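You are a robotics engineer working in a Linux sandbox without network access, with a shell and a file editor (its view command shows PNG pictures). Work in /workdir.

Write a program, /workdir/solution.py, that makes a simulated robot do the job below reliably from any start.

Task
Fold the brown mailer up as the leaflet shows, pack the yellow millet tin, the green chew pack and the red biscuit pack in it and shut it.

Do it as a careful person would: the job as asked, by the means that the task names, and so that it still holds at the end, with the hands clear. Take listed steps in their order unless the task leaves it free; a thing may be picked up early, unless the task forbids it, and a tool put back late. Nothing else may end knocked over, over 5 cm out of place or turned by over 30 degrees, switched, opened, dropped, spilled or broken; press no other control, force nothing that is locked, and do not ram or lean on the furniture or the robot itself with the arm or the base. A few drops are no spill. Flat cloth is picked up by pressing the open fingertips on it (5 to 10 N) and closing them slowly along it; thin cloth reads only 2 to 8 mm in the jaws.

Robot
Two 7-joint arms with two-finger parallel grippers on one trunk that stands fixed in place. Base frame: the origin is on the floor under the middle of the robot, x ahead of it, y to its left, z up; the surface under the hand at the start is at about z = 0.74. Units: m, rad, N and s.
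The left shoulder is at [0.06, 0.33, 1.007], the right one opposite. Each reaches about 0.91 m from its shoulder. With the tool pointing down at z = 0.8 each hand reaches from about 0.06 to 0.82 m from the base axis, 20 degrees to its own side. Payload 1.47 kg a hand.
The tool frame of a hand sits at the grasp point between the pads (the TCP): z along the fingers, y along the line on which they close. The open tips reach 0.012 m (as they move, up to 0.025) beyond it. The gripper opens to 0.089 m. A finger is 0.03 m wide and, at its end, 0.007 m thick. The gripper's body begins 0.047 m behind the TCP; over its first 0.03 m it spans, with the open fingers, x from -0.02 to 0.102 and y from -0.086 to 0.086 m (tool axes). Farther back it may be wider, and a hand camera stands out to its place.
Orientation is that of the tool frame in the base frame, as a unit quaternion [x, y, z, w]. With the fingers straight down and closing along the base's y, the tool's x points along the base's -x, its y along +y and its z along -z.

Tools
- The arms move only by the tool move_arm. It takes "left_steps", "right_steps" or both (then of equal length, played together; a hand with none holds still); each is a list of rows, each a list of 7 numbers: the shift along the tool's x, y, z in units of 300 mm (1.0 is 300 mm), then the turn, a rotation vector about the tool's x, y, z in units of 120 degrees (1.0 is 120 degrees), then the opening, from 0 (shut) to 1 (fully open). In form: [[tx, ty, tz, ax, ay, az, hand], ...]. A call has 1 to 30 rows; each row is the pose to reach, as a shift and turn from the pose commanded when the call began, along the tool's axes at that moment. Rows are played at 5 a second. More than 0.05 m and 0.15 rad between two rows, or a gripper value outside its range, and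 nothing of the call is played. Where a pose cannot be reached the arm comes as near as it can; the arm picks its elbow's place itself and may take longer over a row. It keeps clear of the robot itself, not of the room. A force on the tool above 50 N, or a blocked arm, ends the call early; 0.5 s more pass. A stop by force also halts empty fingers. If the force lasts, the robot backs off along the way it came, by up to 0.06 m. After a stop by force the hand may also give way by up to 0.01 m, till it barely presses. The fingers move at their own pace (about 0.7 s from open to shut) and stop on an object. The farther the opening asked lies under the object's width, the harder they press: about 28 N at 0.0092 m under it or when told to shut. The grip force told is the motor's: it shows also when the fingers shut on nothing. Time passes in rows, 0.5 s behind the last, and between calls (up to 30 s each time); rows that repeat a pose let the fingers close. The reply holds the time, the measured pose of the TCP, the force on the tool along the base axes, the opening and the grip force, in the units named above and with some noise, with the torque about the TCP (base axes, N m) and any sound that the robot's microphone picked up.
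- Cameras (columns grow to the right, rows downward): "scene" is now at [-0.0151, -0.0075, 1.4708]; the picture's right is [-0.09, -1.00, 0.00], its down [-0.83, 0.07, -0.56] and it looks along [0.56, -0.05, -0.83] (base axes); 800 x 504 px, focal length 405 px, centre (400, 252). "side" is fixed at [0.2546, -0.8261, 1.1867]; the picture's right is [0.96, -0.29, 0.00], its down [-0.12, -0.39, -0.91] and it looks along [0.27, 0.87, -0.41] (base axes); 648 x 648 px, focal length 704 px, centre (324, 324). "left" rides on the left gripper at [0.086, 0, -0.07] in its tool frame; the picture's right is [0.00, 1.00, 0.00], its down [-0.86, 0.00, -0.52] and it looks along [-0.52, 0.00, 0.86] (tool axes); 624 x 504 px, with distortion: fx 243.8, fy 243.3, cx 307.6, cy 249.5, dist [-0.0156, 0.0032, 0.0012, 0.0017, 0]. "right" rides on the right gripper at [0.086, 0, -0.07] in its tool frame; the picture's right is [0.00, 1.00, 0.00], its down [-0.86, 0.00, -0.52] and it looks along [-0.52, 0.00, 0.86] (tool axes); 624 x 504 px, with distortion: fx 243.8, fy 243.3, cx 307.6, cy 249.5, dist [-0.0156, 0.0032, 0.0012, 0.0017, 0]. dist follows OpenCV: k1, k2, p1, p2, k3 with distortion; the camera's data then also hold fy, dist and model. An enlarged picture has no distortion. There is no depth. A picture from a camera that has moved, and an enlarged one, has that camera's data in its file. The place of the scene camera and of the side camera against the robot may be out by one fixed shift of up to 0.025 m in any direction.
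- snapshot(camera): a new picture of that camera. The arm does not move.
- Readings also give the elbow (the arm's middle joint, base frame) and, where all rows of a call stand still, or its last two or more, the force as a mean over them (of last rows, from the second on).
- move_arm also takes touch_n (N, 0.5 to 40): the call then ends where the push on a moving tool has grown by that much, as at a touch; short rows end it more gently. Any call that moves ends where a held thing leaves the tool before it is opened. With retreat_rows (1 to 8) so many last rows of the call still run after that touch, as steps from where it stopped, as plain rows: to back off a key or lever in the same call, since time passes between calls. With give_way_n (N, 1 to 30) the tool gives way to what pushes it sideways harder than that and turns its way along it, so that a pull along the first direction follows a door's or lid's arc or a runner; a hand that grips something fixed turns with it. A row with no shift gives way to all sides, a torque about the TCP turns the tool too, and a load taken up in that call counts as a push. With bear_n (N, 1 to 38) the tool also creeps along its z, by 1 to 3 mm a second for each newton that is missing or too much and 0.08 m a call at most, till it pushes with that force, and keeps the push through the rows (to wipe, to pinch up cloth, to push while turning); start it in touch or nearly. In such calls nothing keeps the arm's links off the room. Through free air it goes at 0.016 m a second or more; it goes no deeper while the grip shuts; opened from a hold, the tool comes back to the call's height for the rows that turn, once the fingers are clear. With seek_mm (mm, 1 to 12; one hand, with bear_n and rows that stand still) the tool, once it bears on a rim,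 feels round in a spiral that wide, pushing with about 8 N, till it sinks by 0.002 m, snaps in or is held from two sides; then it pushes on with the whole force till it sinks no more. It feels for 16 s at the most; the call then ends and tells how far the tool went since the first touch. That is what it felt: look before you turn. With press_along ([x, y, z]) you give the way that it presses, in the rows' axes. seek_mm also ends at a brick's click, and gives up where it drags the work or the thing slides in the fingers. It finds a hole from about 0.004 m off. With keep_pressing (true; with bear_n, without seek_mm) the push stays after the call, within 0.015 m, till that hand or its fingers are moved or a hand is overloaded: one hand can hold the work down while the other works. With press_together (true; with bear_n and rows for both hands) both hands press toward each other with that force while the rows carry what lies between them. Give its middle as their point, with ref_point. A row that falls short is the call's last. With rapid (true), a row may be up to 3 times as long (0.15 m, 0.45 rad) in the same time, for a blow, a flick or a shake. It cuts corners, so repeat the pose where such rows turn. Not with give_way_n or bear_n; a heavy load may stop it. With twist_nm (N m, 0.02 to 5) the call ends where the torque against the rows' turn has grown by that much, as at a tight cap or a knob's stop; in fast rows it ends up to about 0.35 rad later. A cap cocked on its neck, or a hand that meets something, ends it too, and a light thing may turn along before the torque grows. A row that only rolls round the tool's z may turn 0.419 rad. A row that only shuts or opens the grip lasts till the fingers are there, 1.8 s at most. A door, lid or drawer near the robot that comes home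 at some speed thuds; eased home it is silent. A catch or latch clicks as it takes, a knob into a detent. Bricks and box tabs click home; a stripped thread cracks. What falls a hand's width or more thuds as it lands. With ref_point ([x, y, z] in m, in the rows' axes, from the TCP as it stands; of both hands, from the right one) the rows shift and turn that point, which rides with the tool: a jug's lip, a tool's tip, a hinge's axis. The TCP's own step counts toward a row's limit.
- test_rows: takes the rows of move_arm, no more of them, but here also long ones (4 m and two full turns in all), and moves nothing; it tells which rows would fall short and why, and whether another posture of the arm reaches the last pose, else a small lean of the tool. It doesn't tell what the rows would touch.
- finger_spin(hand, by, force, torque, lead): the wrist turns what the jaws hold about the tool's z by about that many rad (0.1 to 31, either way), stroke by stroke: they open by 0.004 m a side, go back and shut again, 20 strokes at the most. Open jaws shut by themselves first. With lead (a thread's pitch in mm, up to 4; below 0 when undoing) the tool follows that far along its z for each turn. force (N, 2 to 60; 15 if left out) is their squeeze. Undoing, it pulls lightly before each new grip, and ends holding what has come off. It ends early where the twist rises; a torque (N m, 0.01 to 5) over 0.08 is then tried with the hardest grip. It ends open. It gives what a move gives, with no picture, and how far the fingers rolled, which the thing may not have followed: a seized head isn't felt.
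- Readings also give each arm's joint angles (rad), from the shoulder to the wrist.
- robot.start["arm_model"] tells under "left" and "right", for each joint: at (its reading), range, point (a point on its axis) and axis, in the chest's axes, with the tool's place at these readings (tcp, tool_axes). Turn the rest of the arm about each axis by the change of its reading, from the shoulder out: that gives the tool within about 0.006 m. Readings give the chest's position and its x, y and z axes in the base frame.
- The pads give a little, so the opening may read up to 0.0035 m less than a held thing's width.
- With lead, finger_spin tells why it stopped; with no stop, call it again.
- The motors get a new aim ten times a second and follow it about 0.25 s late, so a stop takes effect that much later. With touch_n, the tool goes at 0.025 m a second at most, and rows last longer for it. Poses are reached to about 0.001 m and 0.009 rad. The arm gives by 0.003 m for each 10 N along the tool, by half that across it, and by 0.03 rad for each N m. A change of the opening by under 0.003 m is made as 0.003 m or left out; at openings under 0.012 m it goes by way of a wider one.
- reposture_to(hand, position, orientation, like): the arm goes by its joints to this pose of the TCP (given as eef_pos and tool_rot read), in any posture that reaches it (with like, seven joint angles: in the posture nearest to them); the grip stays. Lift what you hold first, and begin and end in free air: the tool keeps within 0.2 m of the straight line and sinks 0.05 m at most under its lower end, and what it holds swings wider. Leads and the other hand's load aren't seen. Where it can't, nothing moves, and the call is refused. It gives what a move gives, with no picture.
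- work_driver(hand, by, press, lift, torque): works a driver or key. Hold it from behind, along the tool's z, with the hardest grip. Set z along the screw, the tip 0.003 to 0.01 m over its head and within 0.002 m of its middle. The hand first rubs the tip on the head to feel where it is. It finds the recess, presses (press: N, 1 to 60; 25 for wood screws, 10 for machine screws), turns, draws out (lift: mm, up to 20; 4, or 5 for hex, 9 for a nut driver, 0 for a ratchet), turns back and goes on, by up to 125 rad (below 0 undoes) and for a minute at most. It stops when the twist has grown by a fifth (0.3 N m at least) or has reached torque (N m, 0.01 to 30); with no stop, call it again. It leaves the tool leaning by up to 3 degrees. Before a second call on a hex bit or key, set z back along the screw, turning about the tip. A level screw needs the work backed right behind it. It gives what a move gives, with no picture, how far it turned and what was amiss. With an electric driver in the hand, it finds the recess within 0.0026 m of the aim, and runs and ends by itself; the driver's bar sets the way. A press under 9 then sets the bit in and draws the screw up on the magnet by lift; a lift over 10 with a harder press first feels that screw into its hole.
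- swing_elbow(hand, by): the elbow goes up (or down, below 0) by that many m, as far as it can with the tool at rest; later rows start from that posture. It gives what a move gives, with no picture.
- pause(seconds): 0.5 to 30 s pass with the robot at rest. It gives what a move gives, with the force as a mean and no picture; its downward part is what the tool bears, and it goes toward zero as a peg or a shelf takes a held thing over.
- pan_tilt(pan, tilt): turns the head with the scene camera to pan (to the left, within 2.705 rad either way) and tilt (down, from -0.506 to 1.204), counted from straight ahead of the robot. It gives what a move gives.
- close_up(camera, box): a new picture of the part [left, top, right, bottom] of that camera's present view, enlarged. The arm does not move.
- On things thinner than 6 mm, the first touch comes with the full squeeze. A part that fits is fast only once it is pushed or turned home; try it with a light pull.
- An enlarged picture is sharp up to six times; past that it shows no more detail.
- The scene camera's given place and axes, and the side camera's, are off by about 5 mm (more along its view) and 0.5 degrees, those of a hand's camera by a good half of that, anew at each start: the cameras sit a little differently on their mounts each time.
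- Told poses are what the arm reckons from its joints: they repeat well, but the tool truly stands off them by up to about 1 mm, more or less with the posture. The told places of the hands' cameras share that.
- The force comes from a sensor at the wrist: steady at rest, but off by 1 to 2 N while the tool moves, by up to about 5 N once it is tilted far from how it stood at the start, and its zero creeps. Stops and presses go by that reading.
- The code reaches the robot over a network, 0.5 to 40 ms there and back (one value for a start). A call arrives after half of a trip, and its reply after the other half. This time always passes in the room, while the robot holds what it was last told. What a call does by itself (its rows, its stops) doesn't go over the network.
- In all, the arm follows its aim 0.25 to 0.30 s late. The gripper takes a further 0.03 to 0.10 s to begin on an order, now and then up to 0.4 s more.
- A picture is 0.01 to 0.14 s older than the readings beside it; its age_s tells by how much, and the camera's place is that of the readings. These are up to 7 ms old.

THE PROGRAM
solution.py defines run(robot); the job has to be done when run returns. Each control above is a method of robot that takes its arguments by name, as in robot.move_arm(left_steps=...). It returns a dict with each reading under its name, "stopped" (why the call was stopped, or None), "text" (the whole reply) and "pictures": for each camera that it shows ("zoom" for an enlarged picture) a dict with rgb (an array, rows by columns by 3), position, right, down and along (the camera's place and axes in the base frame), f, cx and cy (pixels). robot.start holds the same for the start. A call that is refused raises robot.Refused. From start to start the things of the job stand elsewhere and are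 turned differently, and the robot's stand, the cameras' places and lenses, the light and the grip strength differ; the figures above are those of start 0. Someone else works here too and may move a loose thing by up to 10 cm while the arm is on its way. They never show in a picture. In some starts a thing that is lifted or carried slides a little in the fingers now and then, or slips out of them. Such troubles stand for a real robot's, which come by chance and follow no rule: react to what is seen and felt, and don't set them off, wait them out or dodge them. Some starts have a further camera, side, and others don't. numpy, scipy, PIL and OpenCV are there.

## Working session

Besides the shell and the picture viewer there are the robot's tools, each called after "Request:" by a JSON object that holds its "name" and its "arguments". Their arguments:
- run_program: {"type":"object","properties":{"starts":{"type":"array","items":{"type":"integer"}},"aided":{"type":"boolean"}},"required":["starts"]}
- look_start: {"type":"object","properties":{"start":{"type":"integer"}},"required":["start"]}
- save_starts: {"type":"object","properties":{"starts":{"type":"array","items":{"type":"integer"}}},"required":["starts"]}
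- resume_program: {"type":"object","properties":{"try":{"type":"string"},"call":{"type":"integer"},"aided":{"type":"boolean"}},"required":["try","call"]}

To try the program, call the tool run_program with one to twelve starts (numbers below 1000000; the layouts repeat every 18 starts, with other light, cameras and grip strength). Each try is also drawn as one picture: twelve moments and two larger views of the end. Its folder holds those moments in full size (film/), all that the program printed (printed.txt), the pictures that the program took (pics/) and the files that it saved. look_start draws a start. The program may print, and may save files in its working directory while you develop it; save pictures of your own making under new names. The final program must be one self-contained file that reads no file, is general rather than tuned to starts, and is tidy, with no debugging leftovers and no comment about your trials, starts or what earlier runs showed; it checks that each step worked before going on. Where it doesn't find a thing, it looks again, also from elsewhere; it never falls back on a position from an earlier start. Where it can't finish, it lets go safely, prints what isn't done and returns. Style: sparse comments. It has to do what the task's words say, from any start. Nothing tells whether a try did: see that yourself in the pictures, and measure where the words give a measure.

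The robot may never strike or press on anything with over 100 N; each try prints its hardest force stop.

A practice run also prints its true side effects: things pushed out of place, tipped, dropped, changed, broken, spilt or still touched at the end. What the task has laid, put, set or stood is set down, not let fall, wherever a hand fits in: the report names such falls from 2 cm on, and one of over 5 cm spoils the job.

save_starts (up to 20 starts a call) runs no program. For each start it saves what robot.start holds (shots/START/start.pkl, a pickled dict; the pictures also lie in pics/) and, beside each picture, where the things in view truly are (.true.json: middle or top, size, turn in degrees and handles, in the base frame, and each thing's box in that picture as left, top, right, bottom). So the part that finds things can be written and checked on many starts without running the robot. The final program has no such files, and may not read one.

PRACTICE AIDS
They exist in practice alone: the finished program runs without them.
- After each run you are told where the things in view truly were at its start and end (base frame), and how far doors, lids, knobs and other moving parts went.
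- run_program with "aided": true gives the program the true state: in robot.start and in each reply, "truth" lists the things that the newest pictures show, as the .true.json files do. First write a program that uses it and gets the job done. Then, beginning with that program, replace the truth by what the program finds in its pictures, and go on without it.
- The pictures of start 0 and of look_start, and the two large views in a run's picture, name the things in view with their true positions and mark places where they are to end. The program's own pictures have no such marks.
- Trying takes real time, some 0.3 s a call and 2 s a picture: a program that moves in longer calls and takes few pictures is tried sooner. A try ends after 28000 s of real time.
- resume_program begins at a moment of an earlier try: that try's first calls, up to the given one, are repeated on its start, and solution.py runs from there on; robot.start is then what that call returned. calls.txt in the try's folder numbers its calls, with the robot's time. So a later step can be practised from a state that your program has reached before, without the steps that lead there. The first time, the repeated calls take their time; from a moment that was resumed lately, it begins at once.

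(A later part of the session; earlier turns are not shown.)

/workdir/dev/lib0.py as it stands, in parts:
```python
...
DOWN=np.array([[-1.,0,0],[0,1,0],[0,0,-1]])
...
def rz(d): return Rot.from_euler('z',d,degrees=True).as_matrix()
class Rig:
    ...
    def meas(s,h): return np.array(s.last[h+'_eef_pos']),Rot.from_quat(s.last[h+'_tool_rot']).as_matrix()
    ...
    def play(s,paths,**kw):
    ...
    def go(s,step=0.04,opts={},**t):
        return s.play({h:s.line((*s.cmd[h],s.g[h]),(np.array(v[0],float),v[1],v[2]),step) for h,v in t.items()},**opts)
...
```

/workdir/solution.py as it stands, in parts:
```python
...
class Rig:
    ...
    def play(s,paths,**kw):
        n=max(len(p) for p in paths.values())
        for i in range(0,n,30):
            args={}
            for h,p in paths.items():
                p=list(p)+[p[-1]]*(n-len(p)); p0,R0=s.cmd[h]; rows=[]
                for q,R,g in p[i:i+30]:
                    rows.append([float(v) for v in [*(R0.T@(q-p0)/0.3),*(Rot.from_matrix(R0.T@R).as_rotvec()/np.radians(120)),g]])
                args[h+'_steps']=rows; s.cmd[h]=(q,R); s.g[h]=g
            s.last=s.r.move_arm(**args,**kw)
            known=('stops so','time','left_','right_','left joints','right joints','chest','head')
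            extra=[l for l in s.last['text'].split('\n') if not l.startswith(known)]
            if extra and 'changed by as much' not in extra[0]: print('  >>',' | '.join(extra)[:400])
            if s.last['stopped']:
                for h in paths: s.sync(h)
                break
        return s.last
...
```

Request:
{"name": "run_program", "arguments": {"starts": [4], "aided": true}}

```text
start 4: the program ran to its end; ended at 161 s after 68 calls; force stops 0; side effects: treat mailer is still touched; picture: runs/014_start4/film.png
truly, at the start (base frame, m): brown mailer middle [0.493, 0.005, 0.741], turned -80.0 degrees; yellow millet tin middle [0.658, 0.289, 0.748], turned -5.0 degrees; brown mailer inside top [0.497, 0.005, 0.743], turned -80.0 degrees; green chew pack middle [0.63, -0.179, 0.748], turned 116.0 degrees; red biscuit pack middle [0.618, -0.366, 0.748], turned -173.0 degrees; brown mailer left outer wall middle [0.471, 0.134, 0.741], turned to -0.0 degrees (shut 90.0, open 0.0); brown mailer left wall top middle [0.464, 0.17, 0.741], turned to 0.0 degrees (shut 90.0, open 0.0); brown mailer left front ear middle [0.386, 0.108, 0.741], turned to -0.0 degrees (shut 90.0, open 0.0); brown mailer left inner wall middle [0.458, 0.205, 0.741], turned to 0.0 degrees (shut 90.0, open 0.0); brown mailer left back ear middle [0.559, 0.138, 0.741], turned to 0.0 degrees (shut 90.0, open 0.0); brown mailer front wall middle [0.405, -0.01, 0.741], turned to 0.0 degrees (shut 90.0, open 0.0); brown mailer back wall middle [0.582, 0.02, 0.741], turned to -0.0 degrees (shut 90.0, open 0.0); brown mailer left lid wing middle [0.649, 0.145, 0.741], turned to 0.0 degrees (shut 90.0, open 0.0); brown mailer lid middle [0.668, 0.035, 0.741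], turned to -0.0 degrees (shut 90.0, open 0.0); brown mailer right front ear middle [0.427, -0.129, 0.741], turned to -0.0 degrees (shut 90.0, open 0.0); brown mailer right inner wall middle [0.528, -0.196, 0.741], turned to 0.0 degrees (shut 90.0, open 0.0)
truly, at the end (base frame, m): brown mailer middle [0.494, 0.004, 0.741], turned -80.0 degrees; yellow millet tin middle [0.658, 0.289, 0.748], turned -5.0 degrees; brown mailer inside top [0.498, 0.005, 0.743], turned -80.0 degrees; green chew pack middle [0.63, -0.179, 0.748], turned 116.0 degrees; red biscuit pack middle [0.618, -0.366, 0.748], turned -173.0 degrees; brown mailer back wall middle [0.582, 0.02, 0.742], turned to 0.1 degrees (shut 90.0, open 0.0); brown mailer right front ear middle [0.445, -0.121, 0.774], turned to -37.3 degrees (shut 90.0, open 0.0); brown mailer front wall middle [0.439, -0.005, 0.774], turned to 91.5 degrees (shut 90.0, open 0.0); brown mailer left back ear middle [0.559, 0.138, 0.742], turned to 0.1 degrees (shut 90.0, open 0.0); brown mailer right outer wall middle [0.518, -0.125, 0.742], turned to 0.1 degrees (shut 90.0, open 0.0); brown mailer left outer wall middle [0.471, 0.134, 0.742], turned to 0.1 degrees (shut 90.0, open 0.0); brown mailer right back ear middle [0.602, -0.098, 0.742], turned to 0.1 degrees (shut 90.0, open 0.0); brown mailer lid middle [0.669, 0.036, 0.742], turned to -0.1 degrees (shut 90.0, open 0.0); brown mailer right wall top middle [0.524, -0.161, 0.742], turned to -0.0 degrees (shut 90.0, open 0.0); brown mailer left front ear middle [0.404, 0.105, 0.774], turned to -37.3 degrees (shut 90.0, open 0.0); brown mailer left wall top middle [0.464, 0.17, 0.742], turned to -0.0 degrees (shut 90.0, open 0.0)
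truly, parts that move: brown mailer left outer wall turns from 90 (shut) to 0 (open) degrees: -0 at the start, -0 to 0.3 on the way, 0.1 at the end; brown mailer left wall top turns from 90 (shut) to 0 (open) degrees: 0 at the start, 0 to 0 on the way, -0 at the end; brown mailer left front ear turns from 90 (shut) to 0 (open) degrees: -0 at the start, -72.6 to -0 on the way, -37.3 at the end; brown mailer left inner wall turns from 90 (shut) to 0 (open) degrees: 0 at the start, 0 to 0 on the way, 0 at the end; brown mailer left back ear turns from 90 (shut) to 0 (open) degrees: 0 at the start, 0 to 0.1 on the way, 0.1 at the end; brown mailer front wall turns from 90 (shut) to 0 (open) degrees: 0 at the start, 0 to 159.5 on the way, 91.5 at the end; brown mailer back wall turns from 90 (shut) to 0 (open) degrees: -0 at the start, -0 to 0.2 on the way, 0.1 at the end; brown mailer left lid wing turns from 90 (shut) to 0 (open) degrees: 0 at the start, 0 to 0 on the way, -0 at the end
hold l:[11.  36.   4.2] F[ 0.6  2.6 28.6] {} [1. 1. 1.] -80.0 0 
up [14.1  6.2] l:[10.9 36.8  4.1] F[ 1.3  4.2 27.4] r:[  31.2 -106.1   46.1] F[  3.  -13.3   7.8] {'front': 45} [1. 2. 1.] -80.0 0 
free 17.4
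70 push 68.1 [5.6 3.5] wait 68.4 [5.7 3.4] back20 50.4 [2.7 0.8] free 28.0 [ 2.8 -2.4] later 28.0
90 push 87.5 [2.2 3.1] wait 87.8 [1.9 2.9] back20 69.2 [1.4 1.1] free 45.5 [0.  0.1] later 45.5
110 push 106.9 [-0.7  2.5] wait 107.2 [-0.2  2.8] back20 88.5 [-0.5  1.6] free 49.5 [ 0.5 -0.7] later 49.5
130 push 126.8 [-0.5  2.6] wait 127.2 [-0.2  2.7] back20 108.2 [-0.1  1.4] free 70.6 [0.1 0.1] later 70.6
150 push 143.3 [-0.8 12. ] wait 145.1 [-0.2  8.7] back20 128.0 [0.4 1.3] free 82.2 [-0.  -0.1] later 82.1
165 push 152.2 [-6.1 25.9] wait 159.5 [-1.6 10.4] back20 143.3 [1.4 1.3] free 91.6 [0.  0.3] later 91.5
 l:[10.4 36.   4.1] F[-0.8  2.3 29. ] r:[ 60.6 -63.5  58.4] F[ 0.3 -0.1  0. ] {'Lfrontear': -37, 'front': 92, 'Rfrontear': -37} [1. 1. 1.] -80.0 0
```

```bash
cd /workdir; cat > dev/e7.py <<'EOF'
def run(robot):
    g=Rig(robot)
    g.go(left=([0.35,0.45,1.1],DOWN,1))
    c=robot.start['pictures']['scene']; C=np.array(c['position']); out=[]
    P=np.array([0.42,-0.02,0.98]); d=C-(P+[0,-0.04,0]); d/=np.linalg.norm(d)
    z=np.array([0,1.,0]); z-=d*(z@d); z/=np.linalg.norm(z)
    R1=np.stack([d,np.cross(z,d),z],1)
    for R,os in ((R1,(1,0.5,0.1,0)),(R1@rz(90),(0,)),(R1@rz(180),(0,))):
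        for o in os:
            g.go(right=(P,R,o)); g.play({'right':[(P,R,o)]*5})
            v=P-z*0.08-C; u=c['cx']+c['f']*(v@c['right'])/(v@c['along']); w=c['cy']+c['f']*(v@c['down'])/(v@c['along'])
            r=robot.close_up(camera='scene',box=[int(u-140),int(w-88),int(u+140),int(w+88)])
            out.append((r['pictures']['zoom'],g.meas('right'),g.last['right_width']))
    pickle.dump(out,open('grip.pkl','wb'))
EOF
cat dev/lib0.py dev/e7.py > solution.py
cat > dev/tops.py <<'EOF'
import pickle,numpy as np,cv2
from PIL import Image
ims=[]
for s in range(18):
    c=pickle.load(open(f'shots/{s}/start.pkl','rb'))['pictures']['scene']
    S=300; ys=np.arange(0.65,-0.65,-1/S); xs=np.arange(1.1,0.2,-1/S); Y,X=np.meshgrid(ys,xs)
    P=np.stack([X,Y,0*X+0.74],-1)-c['position']; z=P@c['along']
    o=cv2.remap(c['rgb'],(c['cx']+c['f']*(P@c['right'])/z).astype('f4'),(c['cy']+c['f']*(P@c['down'])/z).astype('f4'),cv2.INTER_LINEAR)
    for x in np.arange(0.3,1.05,0.1):
        for y in np.arange(-0.6,0.61,0.1): cv2.circle(o,(int((0.65-y)*S),int((1.1-x)*S)),2 if abs(y)<.01 and abs(x-.5)<.01 else 1,(0,0,255),-1)
    cv2.putText(o,str(s),(5,20),0,0.7,(255,255,0),2); ims.append(o)
Image.fromarray(np.vstack([np.hstack((ims+[0*o]*2)[i*5:i*5+5]) for i in range(4)])).save('pics/tops.png')
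EOF
python3 dev/tops.py
```

```text
(no output)
```

Request:
{"name": "run_program", "arguments": {"starts": [16]}}

```text
start 16: the program ran to its end; ended at 26 s after 19 calls; force stops 0; side effects: none; picture: runs/015_start16/film.png
truly, at the start (base frame, m): brown mailer middle [0.572, 0.004, 0.741], turned -102.0 degrees; yellow millet tin middle [0.634, 0.356, 0.748], turned -116.0 degrees; brown mailer inside top [0.576, 0.003, 0.743], turned -102.0 degrees; green chew pack middle [0.595, -0.295, 0.748], turned -119.0 degrees; red biscuit pack middle [0.776, -0.224, 0.748], turned 151.0 degrees; brown mailer left front ear middle [0.511, 0.14, 0.741], turned to -0.0 degrees (shut 90.0, open 0.0); brown mailer front wall middle [0.485, 0.022, 0.741], turned to 0.0 degrees (shut 90.0, open 0.0); brown mailer left outer wall middle [0.6, 0.132, 0.741], turned to -0.0 degrees (shut 90.0, open 0.0); brown mailer left wall top middle [0.607, 0.168, 0.741], turned to 0.0 degrees (shut 90.0, open 0.0); brown mailer left inner wall middle [0.615, 0.203, 0.741], turned to 0.0 degrees (shut 90.0, open 0.0); brown mailer right inner wall middle [0.53, -0.195, 0.741], turned to 0.0 degrees (shut 90.0, open 0.0); brown mailer right front ear middle [0.461, -0.095, 0.741], turned to -0.0 degrees (shut 90.0, open 0.0); brown mailer right wall top middle [0.537, -0.16, 0.741], turned to 0.0 degrees (shut 90.0, open 0.0); brown mailer right outer wall middle [0.545, -0.125, 0.741], turned to -0.0 degrees (shut 90.0, open 0.0); brown mailer left back ear middle [0.684, 0.103, 0.741], turned to 0.0 degrees (shut 90.0, open 0.0); brown mailer back wall middle [0.66, -0.015, 0.741], turned to -0.0 degrees (shut 90.0, open 0.0)
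truly, at the end (base frame, m): brown mailer middle [0.572, 0.004, 0.741], turned -102.0 degrees; yellow millet tin middle [0.634, 0.356, 0.748], turned -116.0 degrees; brown mailer inside top [0.576, 0.003, 0.743], turned -102.0 degrees; green chew pack middle [0.595, -0.295, 0.748], turned -119.0 degrees; red biscuit pack middle [0.776, -0.224, 0.748], turned 151.0 degrees; brown mailer front wall middle [0.485, 0.022, 0.741], turned to 0.0 degrees (shut 90.0, open 0.0); brown mailer right front ear middle [0.461, -0.095, 0.741], turned to -0.0 degrees (shut 90.0, open 0.0); brown mailer right outer wall middle [0.545, -0.125, 0.741], turned to -0.0 degrees (shut 90.0, open 0.0); brown mailer right wall top middle [0.537, -0.16, 0.741], turned to 0.0 degrees (shut 90.0, open 0.0); brown mailer left front ear middle [0.511, 0.14, 0.741], turned to -0.0 degrees (shut 90.0, open 0.0); brown mailer right inner wall middle [0.53, -0.195, 0.741], turned to 0.0 degrees (shut 90.0, open 0.0); brown mailer left outer wall middle [0.6, 0.132, 0.741], turned to -0.0 degrees (shut 90.0, open 0.0); brown mailer back wall middle [0.66, -0.015, 0.741], turned to -0.0 degrees (shut 90.0, open 0.0); brown mailer right back ear middle [0.634, -0.132, 0.741], turned to 0.0 degrees (shut 90.0, open 0.0); brown mailer left wall top middle [0.607, 0.168, 0.741], turned to 0.0 degrees (shut 90.0, open 0.0); brown mailer left back ear middle [0.684, 0.103, 0.741], turned to 0.0 degrees (shut 90.0, open 0.0)
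truly, parts that move: brown mailer left front ear turns from 90 (shut) to 0 (open) degrees: -0 at the start, -0 to -0 on the way, -0 at the end; brown mailer front wall turns from 90 (shut) to 0 (open) degrees: 0 at the start, 0 to 0 on the way, 0 at the end; brown mailer left outer wall turns from 90 (shut) to 0 (open) degrees: -0 at the start, -0 to -0 on the way, -0 at the end; brown mailer left wall top turns from 90 (shut) to 0 (open) degrees: 0 at the start, 0 to 0 on the way, 0 at the end; brown mailer left inner wall turns from 90 (shut) to 0 (open) degrees: 0 at the start, 0 to 0 on the way, 0 at the end; brown mailer right inner wall turns from 90 (shut) to 0 (open) degrees: 0 at the start, 0 to 0 on the way, 0 at the end; brown mailer right front ear turns from 90 (shut) to 0 (open) degrees: -0 at the start, -0 to -0 on the way, -0 at the end; brown mailer right wall top turns from 90 (shut) to 0 (open) degrees: 0 at the start, 0 to 0 on the way, 0 at the end
```

View /workdir/pics/tops.png

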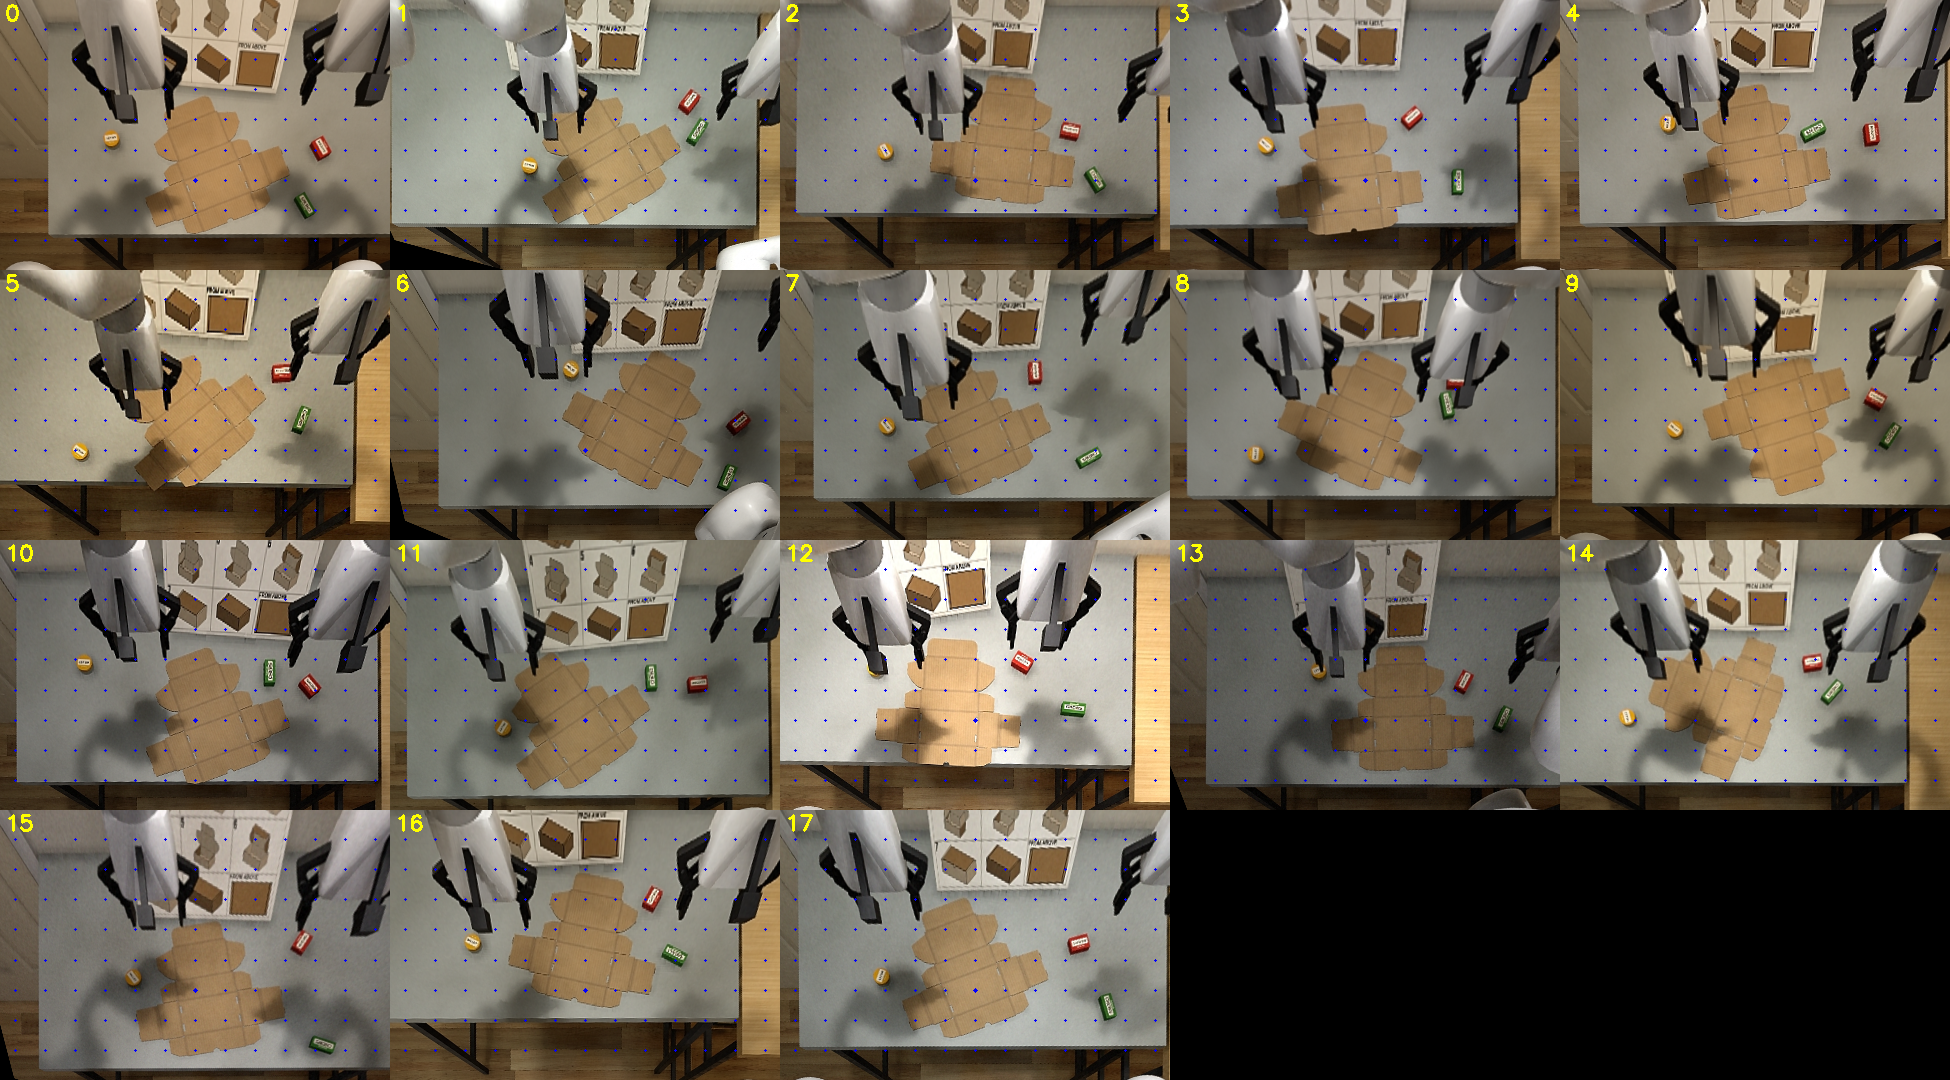

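```bash
cd /workdir; cat > dev/sil.py <<'EOF'
import pickle,numpy as np,cv2
from PIL import Image
D=pickle.load(open('runs/015_start16/grip.pkl','rb'))
S=3.0; outs=[]
for k in (0,2,3,4):
    c,(p,R),w=D[k]
    ax=1 if k!=4 else 0
    zs=np.arange(-230,70,1/S); ys=np.arange(-100,110,1/S) if k in(0,4) else np.arange(-70,70,1/S); Y,Z=np.meshgrid(ys,zs)
    P=p+(Y[...,None]*R[:,ax]+Z[...,None]*R[:,2])/1000-c['position']; z=P@c['along']
    o=cv2.remap(c['rgb'],(c['cx']+c['f']*(P@c['right'])/z).astype('f4'),(c['cy']+c['f']*(P@c['down'])/z).astype('f4'),cv2.INTER_LINEAR)
    o=((o/255.)**0.6*255).astype('u1')
    for y in range(-100,110,20):
        for z in range(-220,70,20):
            q=(int((y-ys[0])*S),int((z-zs[0])*S)); cv2.circle(o,q,2,(255,0,0),-1)
            if y==-60: cv2.putText(o,str(z),q,0,0.4,(0,0,255))
            if z==60: cv2.putText(o,str(y),q,0,0.4,(0,0,255))
    outs.append(o)
Image.fromarray(np.hstack(outs)).save('pics/sil.png')
EOF
python3 dev/sil.py
```

```text
(no output)
```

View /workdir/pics/sil.png

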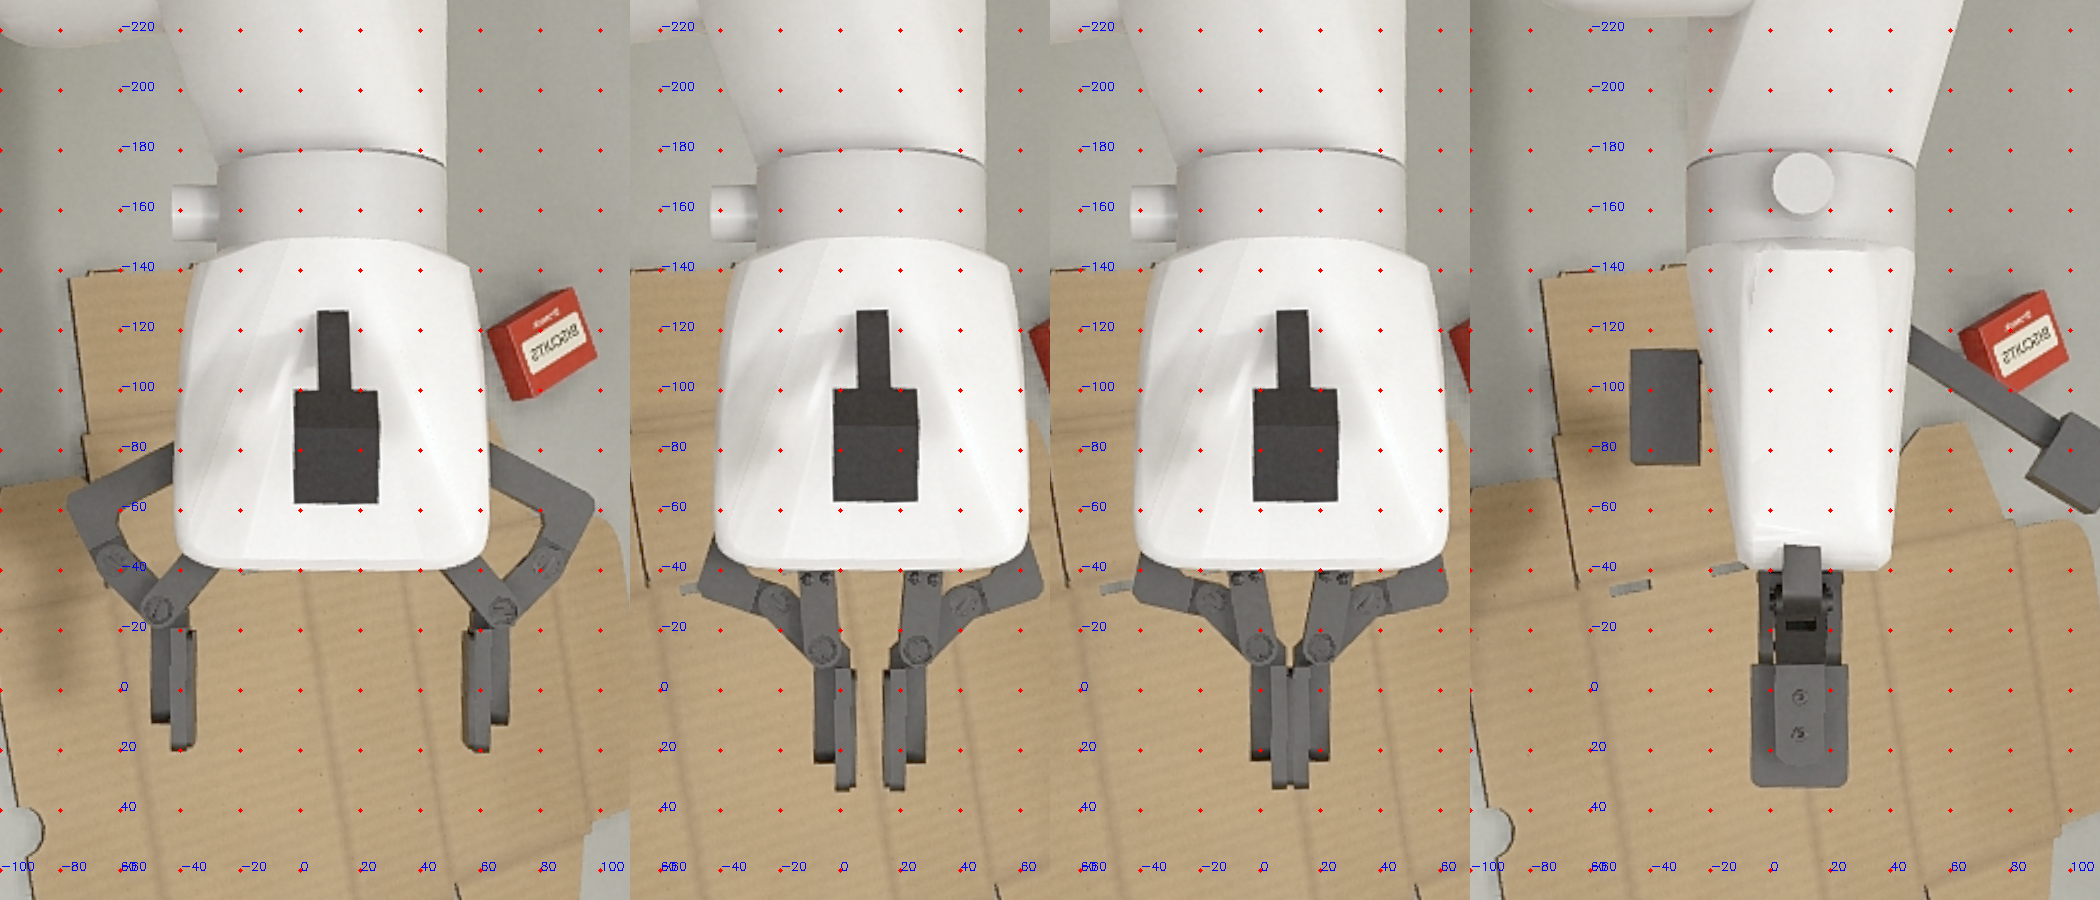

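```bash
cd /workdir; mkdir -p src
cat > src/10_head.py <<'EOF'
"""Fold the roll-end mailer, pack the three goods in it and shut it.

Lengths are mm and angles degrees. The mailer's frame has its origin on the table under the middle
of the floor panel, x to the right as seen from the front wall, y toward the lid and z up.
"""
import cv2
import numpy as np
from scipy.spatial.transform import Rotation

RIGHT, LEFT = 1, -1
NAME = {RIGHT: "right", LEFT: "left"}
TABLE = 740.0
SPAN = 88.9
HALF = 1.45
FINGER = 5.5


class Failed(Exception):
    pass


def cos(a):
    return np.cos(np.radians(a))


def sin(a):
    return np.sin(np.radians(a))


def wrap(a):
    return (a + 180.0) % 360.0 - 180.0


def turn(axis, a):
    return Rotation.from_rotvec(np.radians(a) * np.asarray(axis, float)).as_matrix()


def rz(a):
    return turn((0, 0, 1), a)


def vec(*v):
    return np.array(v, float)

EOF
cat > src/20_motion.py <<'EOF'

# A pose is [x, y, z of the point between the fingertips, heading of the hand camera (not wrapped),
# lean of the hand toward x, lean toward y, opening].
def attitude(cam, lean_x=0.0, lean_y=0.0):
    return turn((-lean_y, lean_x, 0), 1.0) @ rz(cam) @ np.diag([1.0, -1.0, -1.0])


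def tip_reach(opening):
    return np.sqrt(55.0 ** 2 - (opening / 2 - 9.0) ** 2) - 29.9


def pose(at, cam, lean=(0, 0), opening=0.0, point=(0, 0, 0)):
    """The pose that puts a point of the tool, given from between the fingertips, at a place."""
    return vec(*(vec(*at) - attitude(cam, *lean) @ vec(*point)), cam, *lean, opening)


def lowest(p):
    """How far the lowest fingertip corner lies under the point of the pose."""
    axes = attitude(*p[3:6])
    return abs(axes[2, 0]) * 15.0 + abs(axes[2, 1]) * (p[6] / 2 + FINGER)


def moved(p, dx=0.0, dy=0.0, dz=0.0, opening=None):
    q = p + vec(dx, dy, dz, 0, 0, 0, 0)
    q[6] = p[6] if opening is None else opening
    return q


class Frame:
    """A frame on the table. With side LEFT it is mirrored, so that one plan serves both ends."""

    def __init__(self, x=0.0, y=0.0, yaw=-90.0, side=RIGHT):
        self.origin, self.yaw, self.side = vec(x, y, TABLE), -90.0 + wrap(yaw + 90.0), side
        self.axes = rz(yaw) @ np.diag([side, 1.0, 1.0])

    def of(self, side):
        return Frame(*self.origin[:2], self.yaw, side)

    def heading(self, cam):
        return cam if self.side == RIGHT else -180.0 - cam

    def to_base(self, p):
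        lean = self.axes[:2, :2] @ p[4:6]
        return vec(*(self.origin + self.axes @ p[:3]), self.heading(p[3]) + self.yaw, *lean, p[6])

    def from_base(self, p):
        lean = self.axes[:2, :2].T @ p[4:6]
        return vec(*self.local(p[:3]), self.heading(p[3] - self.yaw), *lean, p[6])

    def local(self, points):
        return (np.asarray(points) - self.origin) @ self.axes

    def world(self, points):
        return np.asarray(points) @ self.axes.T + self.origin


class Hand:
    def __init__(self, rig, side):
        self.rig, self.side, self.name = rig, side, NAME[side]
        self.aim = vec(0, 0, 0, -180, 0, 0, 0)
        self.aim = self.measured()
        self.zero = np.zeros(3)

    def read(self, key):
        return np.array(self.rig.reply[f"{self.name}_{key}"], float)

    def width(self):
        return 1000.0 * float(self.read("width"))

    def measured(self):
        axes = Rotation.from_quat(self.read("tool_rot")).as_matrix()
        back = -axes[:, 2]
        tilt = np.degrees(np.arctan2(np.hypot(*back[:2]), back[2]))
        lean = back[:2] / max(np.hypot(*back[:2]), 1e-9) * tilt
        x = turn((-lean[1], lean[0], 0), -1.0) @ axes[:, 0]
        cam = self.aim[3] + wrap(np.degrees(np.arctan2(x[1], x[0])) - self.aim[3])
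        tip = 1000.0 * self.read("eef_pos") - back * tip_reach(self.width())
        return vec(*tip, cam, *lean, self.width())

    def tare(self):
        self.zero = self.read("ft_force")

    def force(self, frame):
        return (self.read("ft_force") - self.zero) @ frame.axes

    def at(self, frame):
        return frame.from_base(self.aim)

    def felt(self, frame):
        return frame.from_base(self.measured())

    def go(self, frame, *poses, step=30.0, settle=0, **options):
        return self.rig.move(frame, {self: poses}, step, settle, **options)


class Rig:
    def __init__(self, robot):
        self.robot, self.reply = robot, robot.start
        self.hands = {side: Hand(self, side) for side in (RIGHT, LEFT)}

    @staticmethod
    def tcp(p):
        axes = attitude(*p[3:6])
        return p[:3] - axes[:, 2] * tip_reach(p[6]), axes

    def move(self, frame, plans, step=30.0, settle=0, **options):
        """Lead hands through lists of poses of equal length. False if the call was stopped."""
        hands = list(plans)
        last = [h.aim for h in hands]
        path = []
        for goals in zip(*(plans[h] for h in hands)):
            goals = [frame.to_base(g) for g in goals]
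            need = max(max(np.linalg.norm((g - p)[:3]) / step, np.abs((g - p)[3:6]).sum() / 7.5,
                           abs((g - p)[6]) / 25.0) for g, p in zip(goals, last))
            n = max(1, int(np.ceil(need - 1e-6)))
            path += [[p + (g - p) * (k + 1) / n for g, p in zip(goals, last)] for k in range(n)]
            last = goals
        path += [last] * settle
        for start in range(0, len(path), 30):
            if not self.play(hands, path[start:start + 30], options):
                return False
        return True

    def play(self, hands, path, options):
        steps = {}
        for i, hand in enumerate(hands):
            place, axes = self.tcp(hand.aim)
            rows = []
            for p in (row[i] for row in path):
                to, rot = self.tcp(p)
                spin = Rotation.from_matrix(axes.T @ rot).as_rotvec(degrees=True)
                rows.append([*((to - place) @ axes / 300.0), *(spin / 120.0), np.clip(p[6] / SPAN, 0, 1)])
            steps[f"{hand.name}_steps"] = np.array(rows).tolist()
        self.reply = self.robot.move_arm(**steps, **options)
        for hand, p in zip(hands, path[-1]):
            hand.aim = p
        if self.reply["stopped"]:
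            for hand in self.hands.values():
                hand.aim = hand.measured()
        return not self.reply["stopped"]

EOF
cat > dev/model.py <<'EOF'
import numpy as np
from scipy.spatial.transform import Rotation as _R
_AM={'left':{'at':[0.75032,-0.27838,-0.09966,2.03418,-0.02793,1.38492,-2.48133],'point':[[0.06,0.33,0.0],[0.06,0.33,0.0],[0.0011,0.3849,0.2817],[0.0414,0.3545,0.2961],[0.32,0.1411,0.3088],[0.32,0.1411,0.3088],[0.38,0.0946,0.2118]],'axis':[[0.0,0.0,-1.0],[0.6819,0.7314,0.0],[0.201,-0.1874,-0.9615],[0.6086,0.793,-0.0273],[-0.7765,0.6023,0.1851],[0.6129,0.7901,0.0002],[0.0002,-0.0003,1.0]],'tcp':[0.38,0.0946,0.062]},
'right':{'at':[1.32296,-0.70337,-0.73688,2.12564,-0.44942,1.57603,-2.42653],'point':[[0.06,-0.33,0.0],[0.06,-0.33,0.0],[0.0135,-0.5137,0.2234],[0.055,-0.4936,0.2486],[0.3354,-0.2947,0.3202],[0.3354,-0.2947,0.3202],[0.3928,-0.2449,0.2232]],'axis':[[0.0,0.0,1.0],[-0.9695,0.2452,0.0],[-0.1586,-0.6271,0.7626],[-0.5923,0.6784,0.4347],[0.755,0.6557,0.0054],[-0.6557,0.755,0.0003],[-0.0001,0.0003,-1.0]],'tcp':[0.3927,-0.2448,0.0735]}}
def fk(h,q):
    m=_AM[h]; R=np.eye(3); t=np.zeros(3); P=[]; A=[]
    for i in range(7):
        p=np.array(m['point'][i])*1000+[0,0,1007]; a=np.array(m['axis'][i]); a=a/np.linalg.norm(a)
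        P.append(R@p+t); A.append(R@a)
        Ri=_R.from_rotvec(a*(q[i]-m['at'][i])).as_matrix(); t=t+R@(p-Ri@p); R=R@Ri
    return np.array(P),np.array(A),R@(np.array(m['tcp'])*1000+[0,0,1007])+t,R@np.diag([-1.,1,-1])
def capsules(h,q):
    P,A,tcp,R=fk(h,q); f=A[4]*np.sign(A[4]@(P[4]-P[3])); w=P[6]-R[:,2]*97
    return [(P[3],P[4]-f*170,55),(P[4]-f*170,P[4],50),(P[4]-A[5]*35,P[4]+A[5]*35,48),(P[4],w,42),(w,P[6],42),(P[1],P[2],65)]
def _box(x0,x1,y0,y1,z0,z1,x2=None,d=4.):
    n=lambda a,b:np.linspace(a,b,max(2,int(abs(b-a)/d)+2))
    X,Y,Z=np.meshgrid(n(x0,x1),n(y0,y1),n(z0,z1),indexing='ij'); m=np.ones(X.shape,bool); m[1:-1,1:-1,1:-1]=False
    if x2: X=X*(x2+(1-x2)*(Z-z0)/(z1-z0))
    return np.stack([X[m],Y[m],Z[m]],1)
def _bar(a,b,r,hx):
    a,b=np.array(a,float),np.array(b,float); L=np.linalg.norm(b-a); u=(b-a)/L; v=np.array([-u[1],u[0]])
    B=_box(-hx,hx,-r,r,-r*0.7,L+r*0.7); yz=a+B[:,1:2]*v+B[:,2:3]*u
    return np.c_[B[:,0],yz]
_cache={}
def hand_cloud(o):
    k=int(round(o))
    if k not in _cache:
        w=k/2; t=np.sqrt(55**2-(w-9)**2)-29.9; parts={}
        tips=[];fing=[]
        for s in (1,-1):
            tips.append(_box(-15,15,w,w+6,t-40,t,d=3)*[1,s,1]); tips.append(_box(-8,8,w+6,w+13,t-40,t-10,d=3)*[1,s,1])
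            ko=np.array([w+26,t-61]); d=ko-[35,-91]; d/=np.linalg.norm(d); el=np.array([35,-91])+d*46+np.array([d[1],-d[0]])*20
            fing+= [b*[1,s,1] for b in (_bar((w+11,t-46),ko,6,8),_bar((w+11,t-46),(20,-76),6,14),_bar(ko,el,6,6),_bar(el,(35,-91),6,6))]
        parts['tip']=np.vstack(tips); parts['link']=np.vstack(fing)
        parts['body']=np.vstack([_box(-25,25,-52,52,-150,-47,38/25,6),_box(-57,-34,-18,18,-121,-83,d=6)])
        parts['cam']=np.vstack([_box(76,106,-13,13,-100,-64,d=6),np.linspace((35,0,-128),(85,0,-92),12)])
        a=np.linspace(0,6.28,30); parts['wrist']=np.array([(39*np.cos(b),39*np.sin(b),z) for b in a for z in np.arange(-250,-145,10)])
        _cache[k]=parts
    return _cache[k]
from scipy.spatial import cKDTree
def cloud(p):
    c,R=Rig.tcp(p); return {k:v@R.T+c for k,v in hand_cloud(max(p[6],0)).items()}
def hand_hand(p,q):
    A,B=cloud(p),cloud(q); T=cKDTree(np.vstack(list(B.values())))
    return min((T.query(v)[0].min(),k) for k,v in A.items())
def _seg(P,a,b):
    t=np.clip((P-a)@(b-a)/max((b-a)@(b-a),1e-9),0,1); return np.linalg.norm(P-a-t[:,None]*(b-a),axis=1)
def arm_arm(qs,ps):
    C={h:capsules(h,qs[h]) for h in qs}; best=1e9; low=1e9
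    for h,o in (('left','right'),('right','left')):
        H=np.vstack(list(cloud(ps[o]).values()))
        for a,b,r in C[h]:
            best=min(best,_seg(H,a,b).min()-r); low=min(low,min(a[2],b[2])-r-740)
            for c,d,s in C[o]: best=min(best,_seg(np.linspace(c,d,12),a,b).min()-r-s)
    return best,low
def hand_card(p,frame,angles):
    out={}; C={k:frame.of(RIGHT).local(v) for k,v in cloud(p).items()}
    for name,(R,t) in placements(angles).items():
        poly=np.array(PANELS[name][3],float); a=poly; b=np.roll(poly,-1,0)
        for k,v in C.items():
            L=(v-t)@R; near=np.abs(L[:,2]-HALF)<30
            if not near.any(): continue
            L=L[near]; e=b-a; D=L[:,None,:2]-a; u=np.clip((D*e).sum(2)/(e*e).sum(1),0,1); d=np.linalg.norm(D-u[...,None]*e,axis=2).min(1)
            cr=((a[:,1]>L[:,None,1])!=(b[:,1]>L[:,None,1]))&(L[:,None,0]<a[:,0]+(L[:,None,1]-a[:,1])*e[:,0]/np.where(e[:,1]==0,1e-9,e[:,1]))
            d[cr.sum(1)%2==1]=0
            m=np.hypot(d,np.maximum(np.abs(L[:,2]-HALF)-HALF,0)).min()
            if m<20: out[(k,name)]=round(float(m),1)
    return out
EOF
cat > src/30_blank.py <<'EOF'

def blank_panels():
    """name: (parent, point on the hinge, direction away from the hinge, outline), lying flat."""
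    def both(half):
        return half + [(-x, y) for x, y in reversed(half)]

    ear = [(95, 59.5), (145, 59.5), (148, 62.5), (148, 106), (123, 118.5), (95, 120)]
    wing = [(87.4, 124.5), (98, 126), (110, 131.5), (123, 141), (135, 155), (145, 170), (145, 206), (87.4, 226)]
    notch = [(11, -122.3), (9.5, -116.8), (5.5, -112.8), (0.1, -111.3)]
    flap = [(83, 232), (83, 270), (81.3, 278.4), (76.6, 285.6), (69.4, 290.3), (61, 292)]
    panels = {
        "floor": (None, (0, 0), (0, 0), both([(98.3, -56.3), (98.3, 56.3)])),
        "front": ("floor", (0, -56.3), (0, -1), both([(96.3, -56.3), (96.3, -122.3)] + notch)),
        "back": ("floor", (0, 56.3), (0, 1), both([(96.3, 56.3), (96.3, 122.8)])),
        "lid": ("back", (0, 122.8), (0, 1), both([(88, 122.8), (88, 232)])),
        "flap": ("lid", (0, 232), (0, 1), both(flap)),
    }
    for s in (RIGHT, LEFT):
        for name, parent, hinge, outline in (
                ("front ear", "front", 95, [(x, -y) for x, y in ear]),
                ("back ear", "back", 95, ear),
                ("wing", "lid", 87.4, wing),
                ("outer", "floor", 98.3, [(98.3, -57.8), (164.4, -57.8), (164.4, 57.8), (98.3, 57.8)]),
                ("top", ("outer", s), 164.4, [(164.4, -54.3), (171, -54.3), (171, 54.3), (164.4, 54.3)]),
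                ("inner", ("top", s), 171, [(171, -54.3), (236, -51.5), (236, 51.5), (171, 54.3)])):
            panels[name, s] = (parent, (s * hinge, 0), (s, 0), [(s * x, y) for x, y in outline])
    return panels


PANELS = blank_panels()


def placements(angles):
    """Rotation and shift that take each panel from the flat blank to its place at these fold angles."""
    out = {}
    for name, (parent, hinge, away, _) in PANELS.items():
        rot, shift = out.get(parent, (np.eye(3), np.zeros(3)))
        fold = turn((away[1], -away[0], 0), angles.get(name, 0.0))
        pivot = vec(*hinge, HALF)
        out[name] = rot @ fold, shift + rot @ (pivot - fold @ pivot)
    return out

EOF
cat > dev/harness.py <<'EOF'

import pickle, time as _time
np.set_printoptions(precision=1, suppress=True, linewidth=220)
_TN={'front wall':'front','back wall':'back','lid':'lid','tuck flap':'flap'}
for _s,_n in NAME.items():
    for _a,_b in (('front ear','front ear'),('back ear','back ear'),('lid wing','wing'),('outer wall','outer'),('wall top','top'),('inner wall','inner')):
        _TN[f'{_n} {_a}']=(_b,_s)
def short(k): return k if isinstance(k,str) else NAME[k[1]][0].upper()+k[0].replace(' ear','E').replace('front','f').replace('back','b')
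class Spy:
    """wraps the robot: keeps the truth, logs odd replies"""
    def __init__(s,robot):
        s._r=robot; s.start=robot.start; s.Refused=robot.Refused; s.th={}; s.ang={}; s.fresh=set(); s.calls=0; s.note(robot.start); s.pics=[]; s.cams={}
    def note(s,r):
        if 'truth' in r:
            s.fresh=set()
            for t in r['truth']:
                s.th[t['name']]=t
                if 'now' in t: k=_TN[t['name'][13:]]; s.ang[k]=t['now']; s.fresh.add(k)
    def __getattr__(s,name):
        f=getattr(s._r,name)
        def call(*a,**k):
            r=f(*a,**k); s.calls+=1; s.note(r)
            if name in('move_arm','pause','reposture_to','swing_elbow'):
                ex=[l for l in r['text'].split('\n') if not l.startswith(('stops so','time','left_','right_','left joints','right joints','chest','head','truth'))]
                if ex: print(f'  >>#{s.calls}',' | '.join(ex)[:260])
            for n,p in r.get('pictures',{}).items():
                if n in('scene','side'): s.cams[n]=p
            return r
        return call
    def frame(s):
        m=s.th['brown mailer']; A=[[0,0]]; B=[m['centre'][:2]]
        for n,t in s.th.items():
            k=_TN.get(n[13:])
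            if k in s.fresh and (k in('front','back') or k[0]=='outer'): A.append(PANELS[k][1]); B.append(t['pivot'][:2])
        A=np.array(A,float); B=np.array(B)*1000; a=A-A.mean(0); b=B-B.mean(0)
        yaw=m['yaw']
        if len(A)>2:
            y2=np.degrees(np.arctan2((a[:,0]*b[:,1]-a[:,1]*b[:,0]).sum(),(a*b).sum())); yaw+=np.clip(wrap(y2-yaw),-0.45,0.45)
        return Frame(*(B.mean(0)-rz(yaw)[:2,:2]@A.mean(0)),yaw)
class Dev:
    def __init__(s,job): s.j=job; s.spy=job.rig.robot
    def say(s,tag='',near=True):
        j=s.j; f=j.frame; spy=s.spy; t=spy.frame(); m=spy.th['brown mailer']
        out=f"#{spy.calls} {tag} d{f.local(t.origin)[:2]}/{wrap(t.yaw-f.yaw):.1f}"+(f" tilt{m['tilt']}" if m.get('tilt') else '')
        out+=' '+' '.join(f"{short(k)}{'' if k in spy.fresh else '~'}={v:.0f}" for k,v in spy.ang.items() if abs(v)>1.5)
        for h in j.rig.hands.values():
            F=h.force(f)
            if np.abs(F).max()>0.8: out+=f" F{h.name[0]}{F}"
        if near:
            ps={h.name:h.measured() for h in j.rig.hands.values()}; qs={h.name:h.read('joint angles') for h in j.rig.hands.values()}
            hh=hand_hand(ps['left'],ps['right']); aa,low=arm_arm(qs,ps)
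            if hh[0]<25: out+=f" !hh{hh[0]:.0f}{hh[1]}"
            if aa<25: out+=f" !aa{aa:.0f}"
            if low<25: out+=f" !low{low:.0f}"
            for n,p in ps.items():
                if abs(qs[n][6])>2.9: out+=f" !q7{n[0]}{qs[n][6]:.1f}"
                c={k:v for k,v in hand_card(p,t,spy.ang).items() if v<8 and k[0]!='tip'}
                if c: out+=f" !{n[0]}:"+','.join(f"{k[0]}-{short(k[1])}{v:.0f}" for k,v in c.items())
                z=min((v[:,2].min()-740,k) for k,v in cloud(p).items() if k!='tip')
                if z[0]<15: out+=f" !{n[0]}z{z[0]:.0f}{z[1]}"
        print(out)
    def shot(s,tag='',cam='side',at=(0,30,70),half=260):
        spy=s.spy; c=spy.cams.get(cam) or spy.start['pictures'].get(cam)
        if c is None: c=spy.snapshot(camera=cam)['pictures'][cam]
        v=s.j.frame.world(at)/1000-np.array(c['position']); z=v@c['along']
        u=c['cx']+c['f']*(v@c['right'])/z; w=c['cy']+c['f']*(v@c['down'])/z; d=c['f']*half/1000/z
        H,W=c['rgb'].shape[:2]; e=d*H/W
        r=spy.close_up(camera=cam,box=[int(max(0,u-d)),int(max(0,w-e)),int(min(W,u+d)),int(min(H,w+e))])
        im=r['pictures']['zoom']['rgb']; im=cv2.resize(im,(int(im.shape[1]*420/im.shape[0]),420),interpolation=cv2.INTER_AREA)
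        im=((im/255.)**0.8*255).astype('u1'); cv2.putText(im,f'{spy.calls} {tag}',(4,16),0,0.55,(255,255,0),2); spy.pics.append(im)
        rows=[[]]
        for p in spy.pics[-12:]:
            if sum(q.shape[1] for q in rows[-1])+p.shape[1]>1760: rows.append([])
            rows[-1].append(p)
        W=max(sum(q.shape[1] for q in r) for r in rows)
        cv2.imwrite('shots.png',np.vstack([np.pad(np.hstack(r),((0,0),(0,W-sum(q.shape[1] for q in r)),(0,0))) for r in rows])[...,::-1])
EOF
cat > mk.sh <<'EOF'
#!/bin/bash
cd /workdir
if [ -n "$1" ]; then cat src/*.py dev/model.py dev/harness.py "$@" > solution.py; else cat src/*.py > solution.py; fi
python3 -m py_compile solution.py && wc -l solution.py
EOF
chmod +x mk.sh
```

```text
(no output)
```

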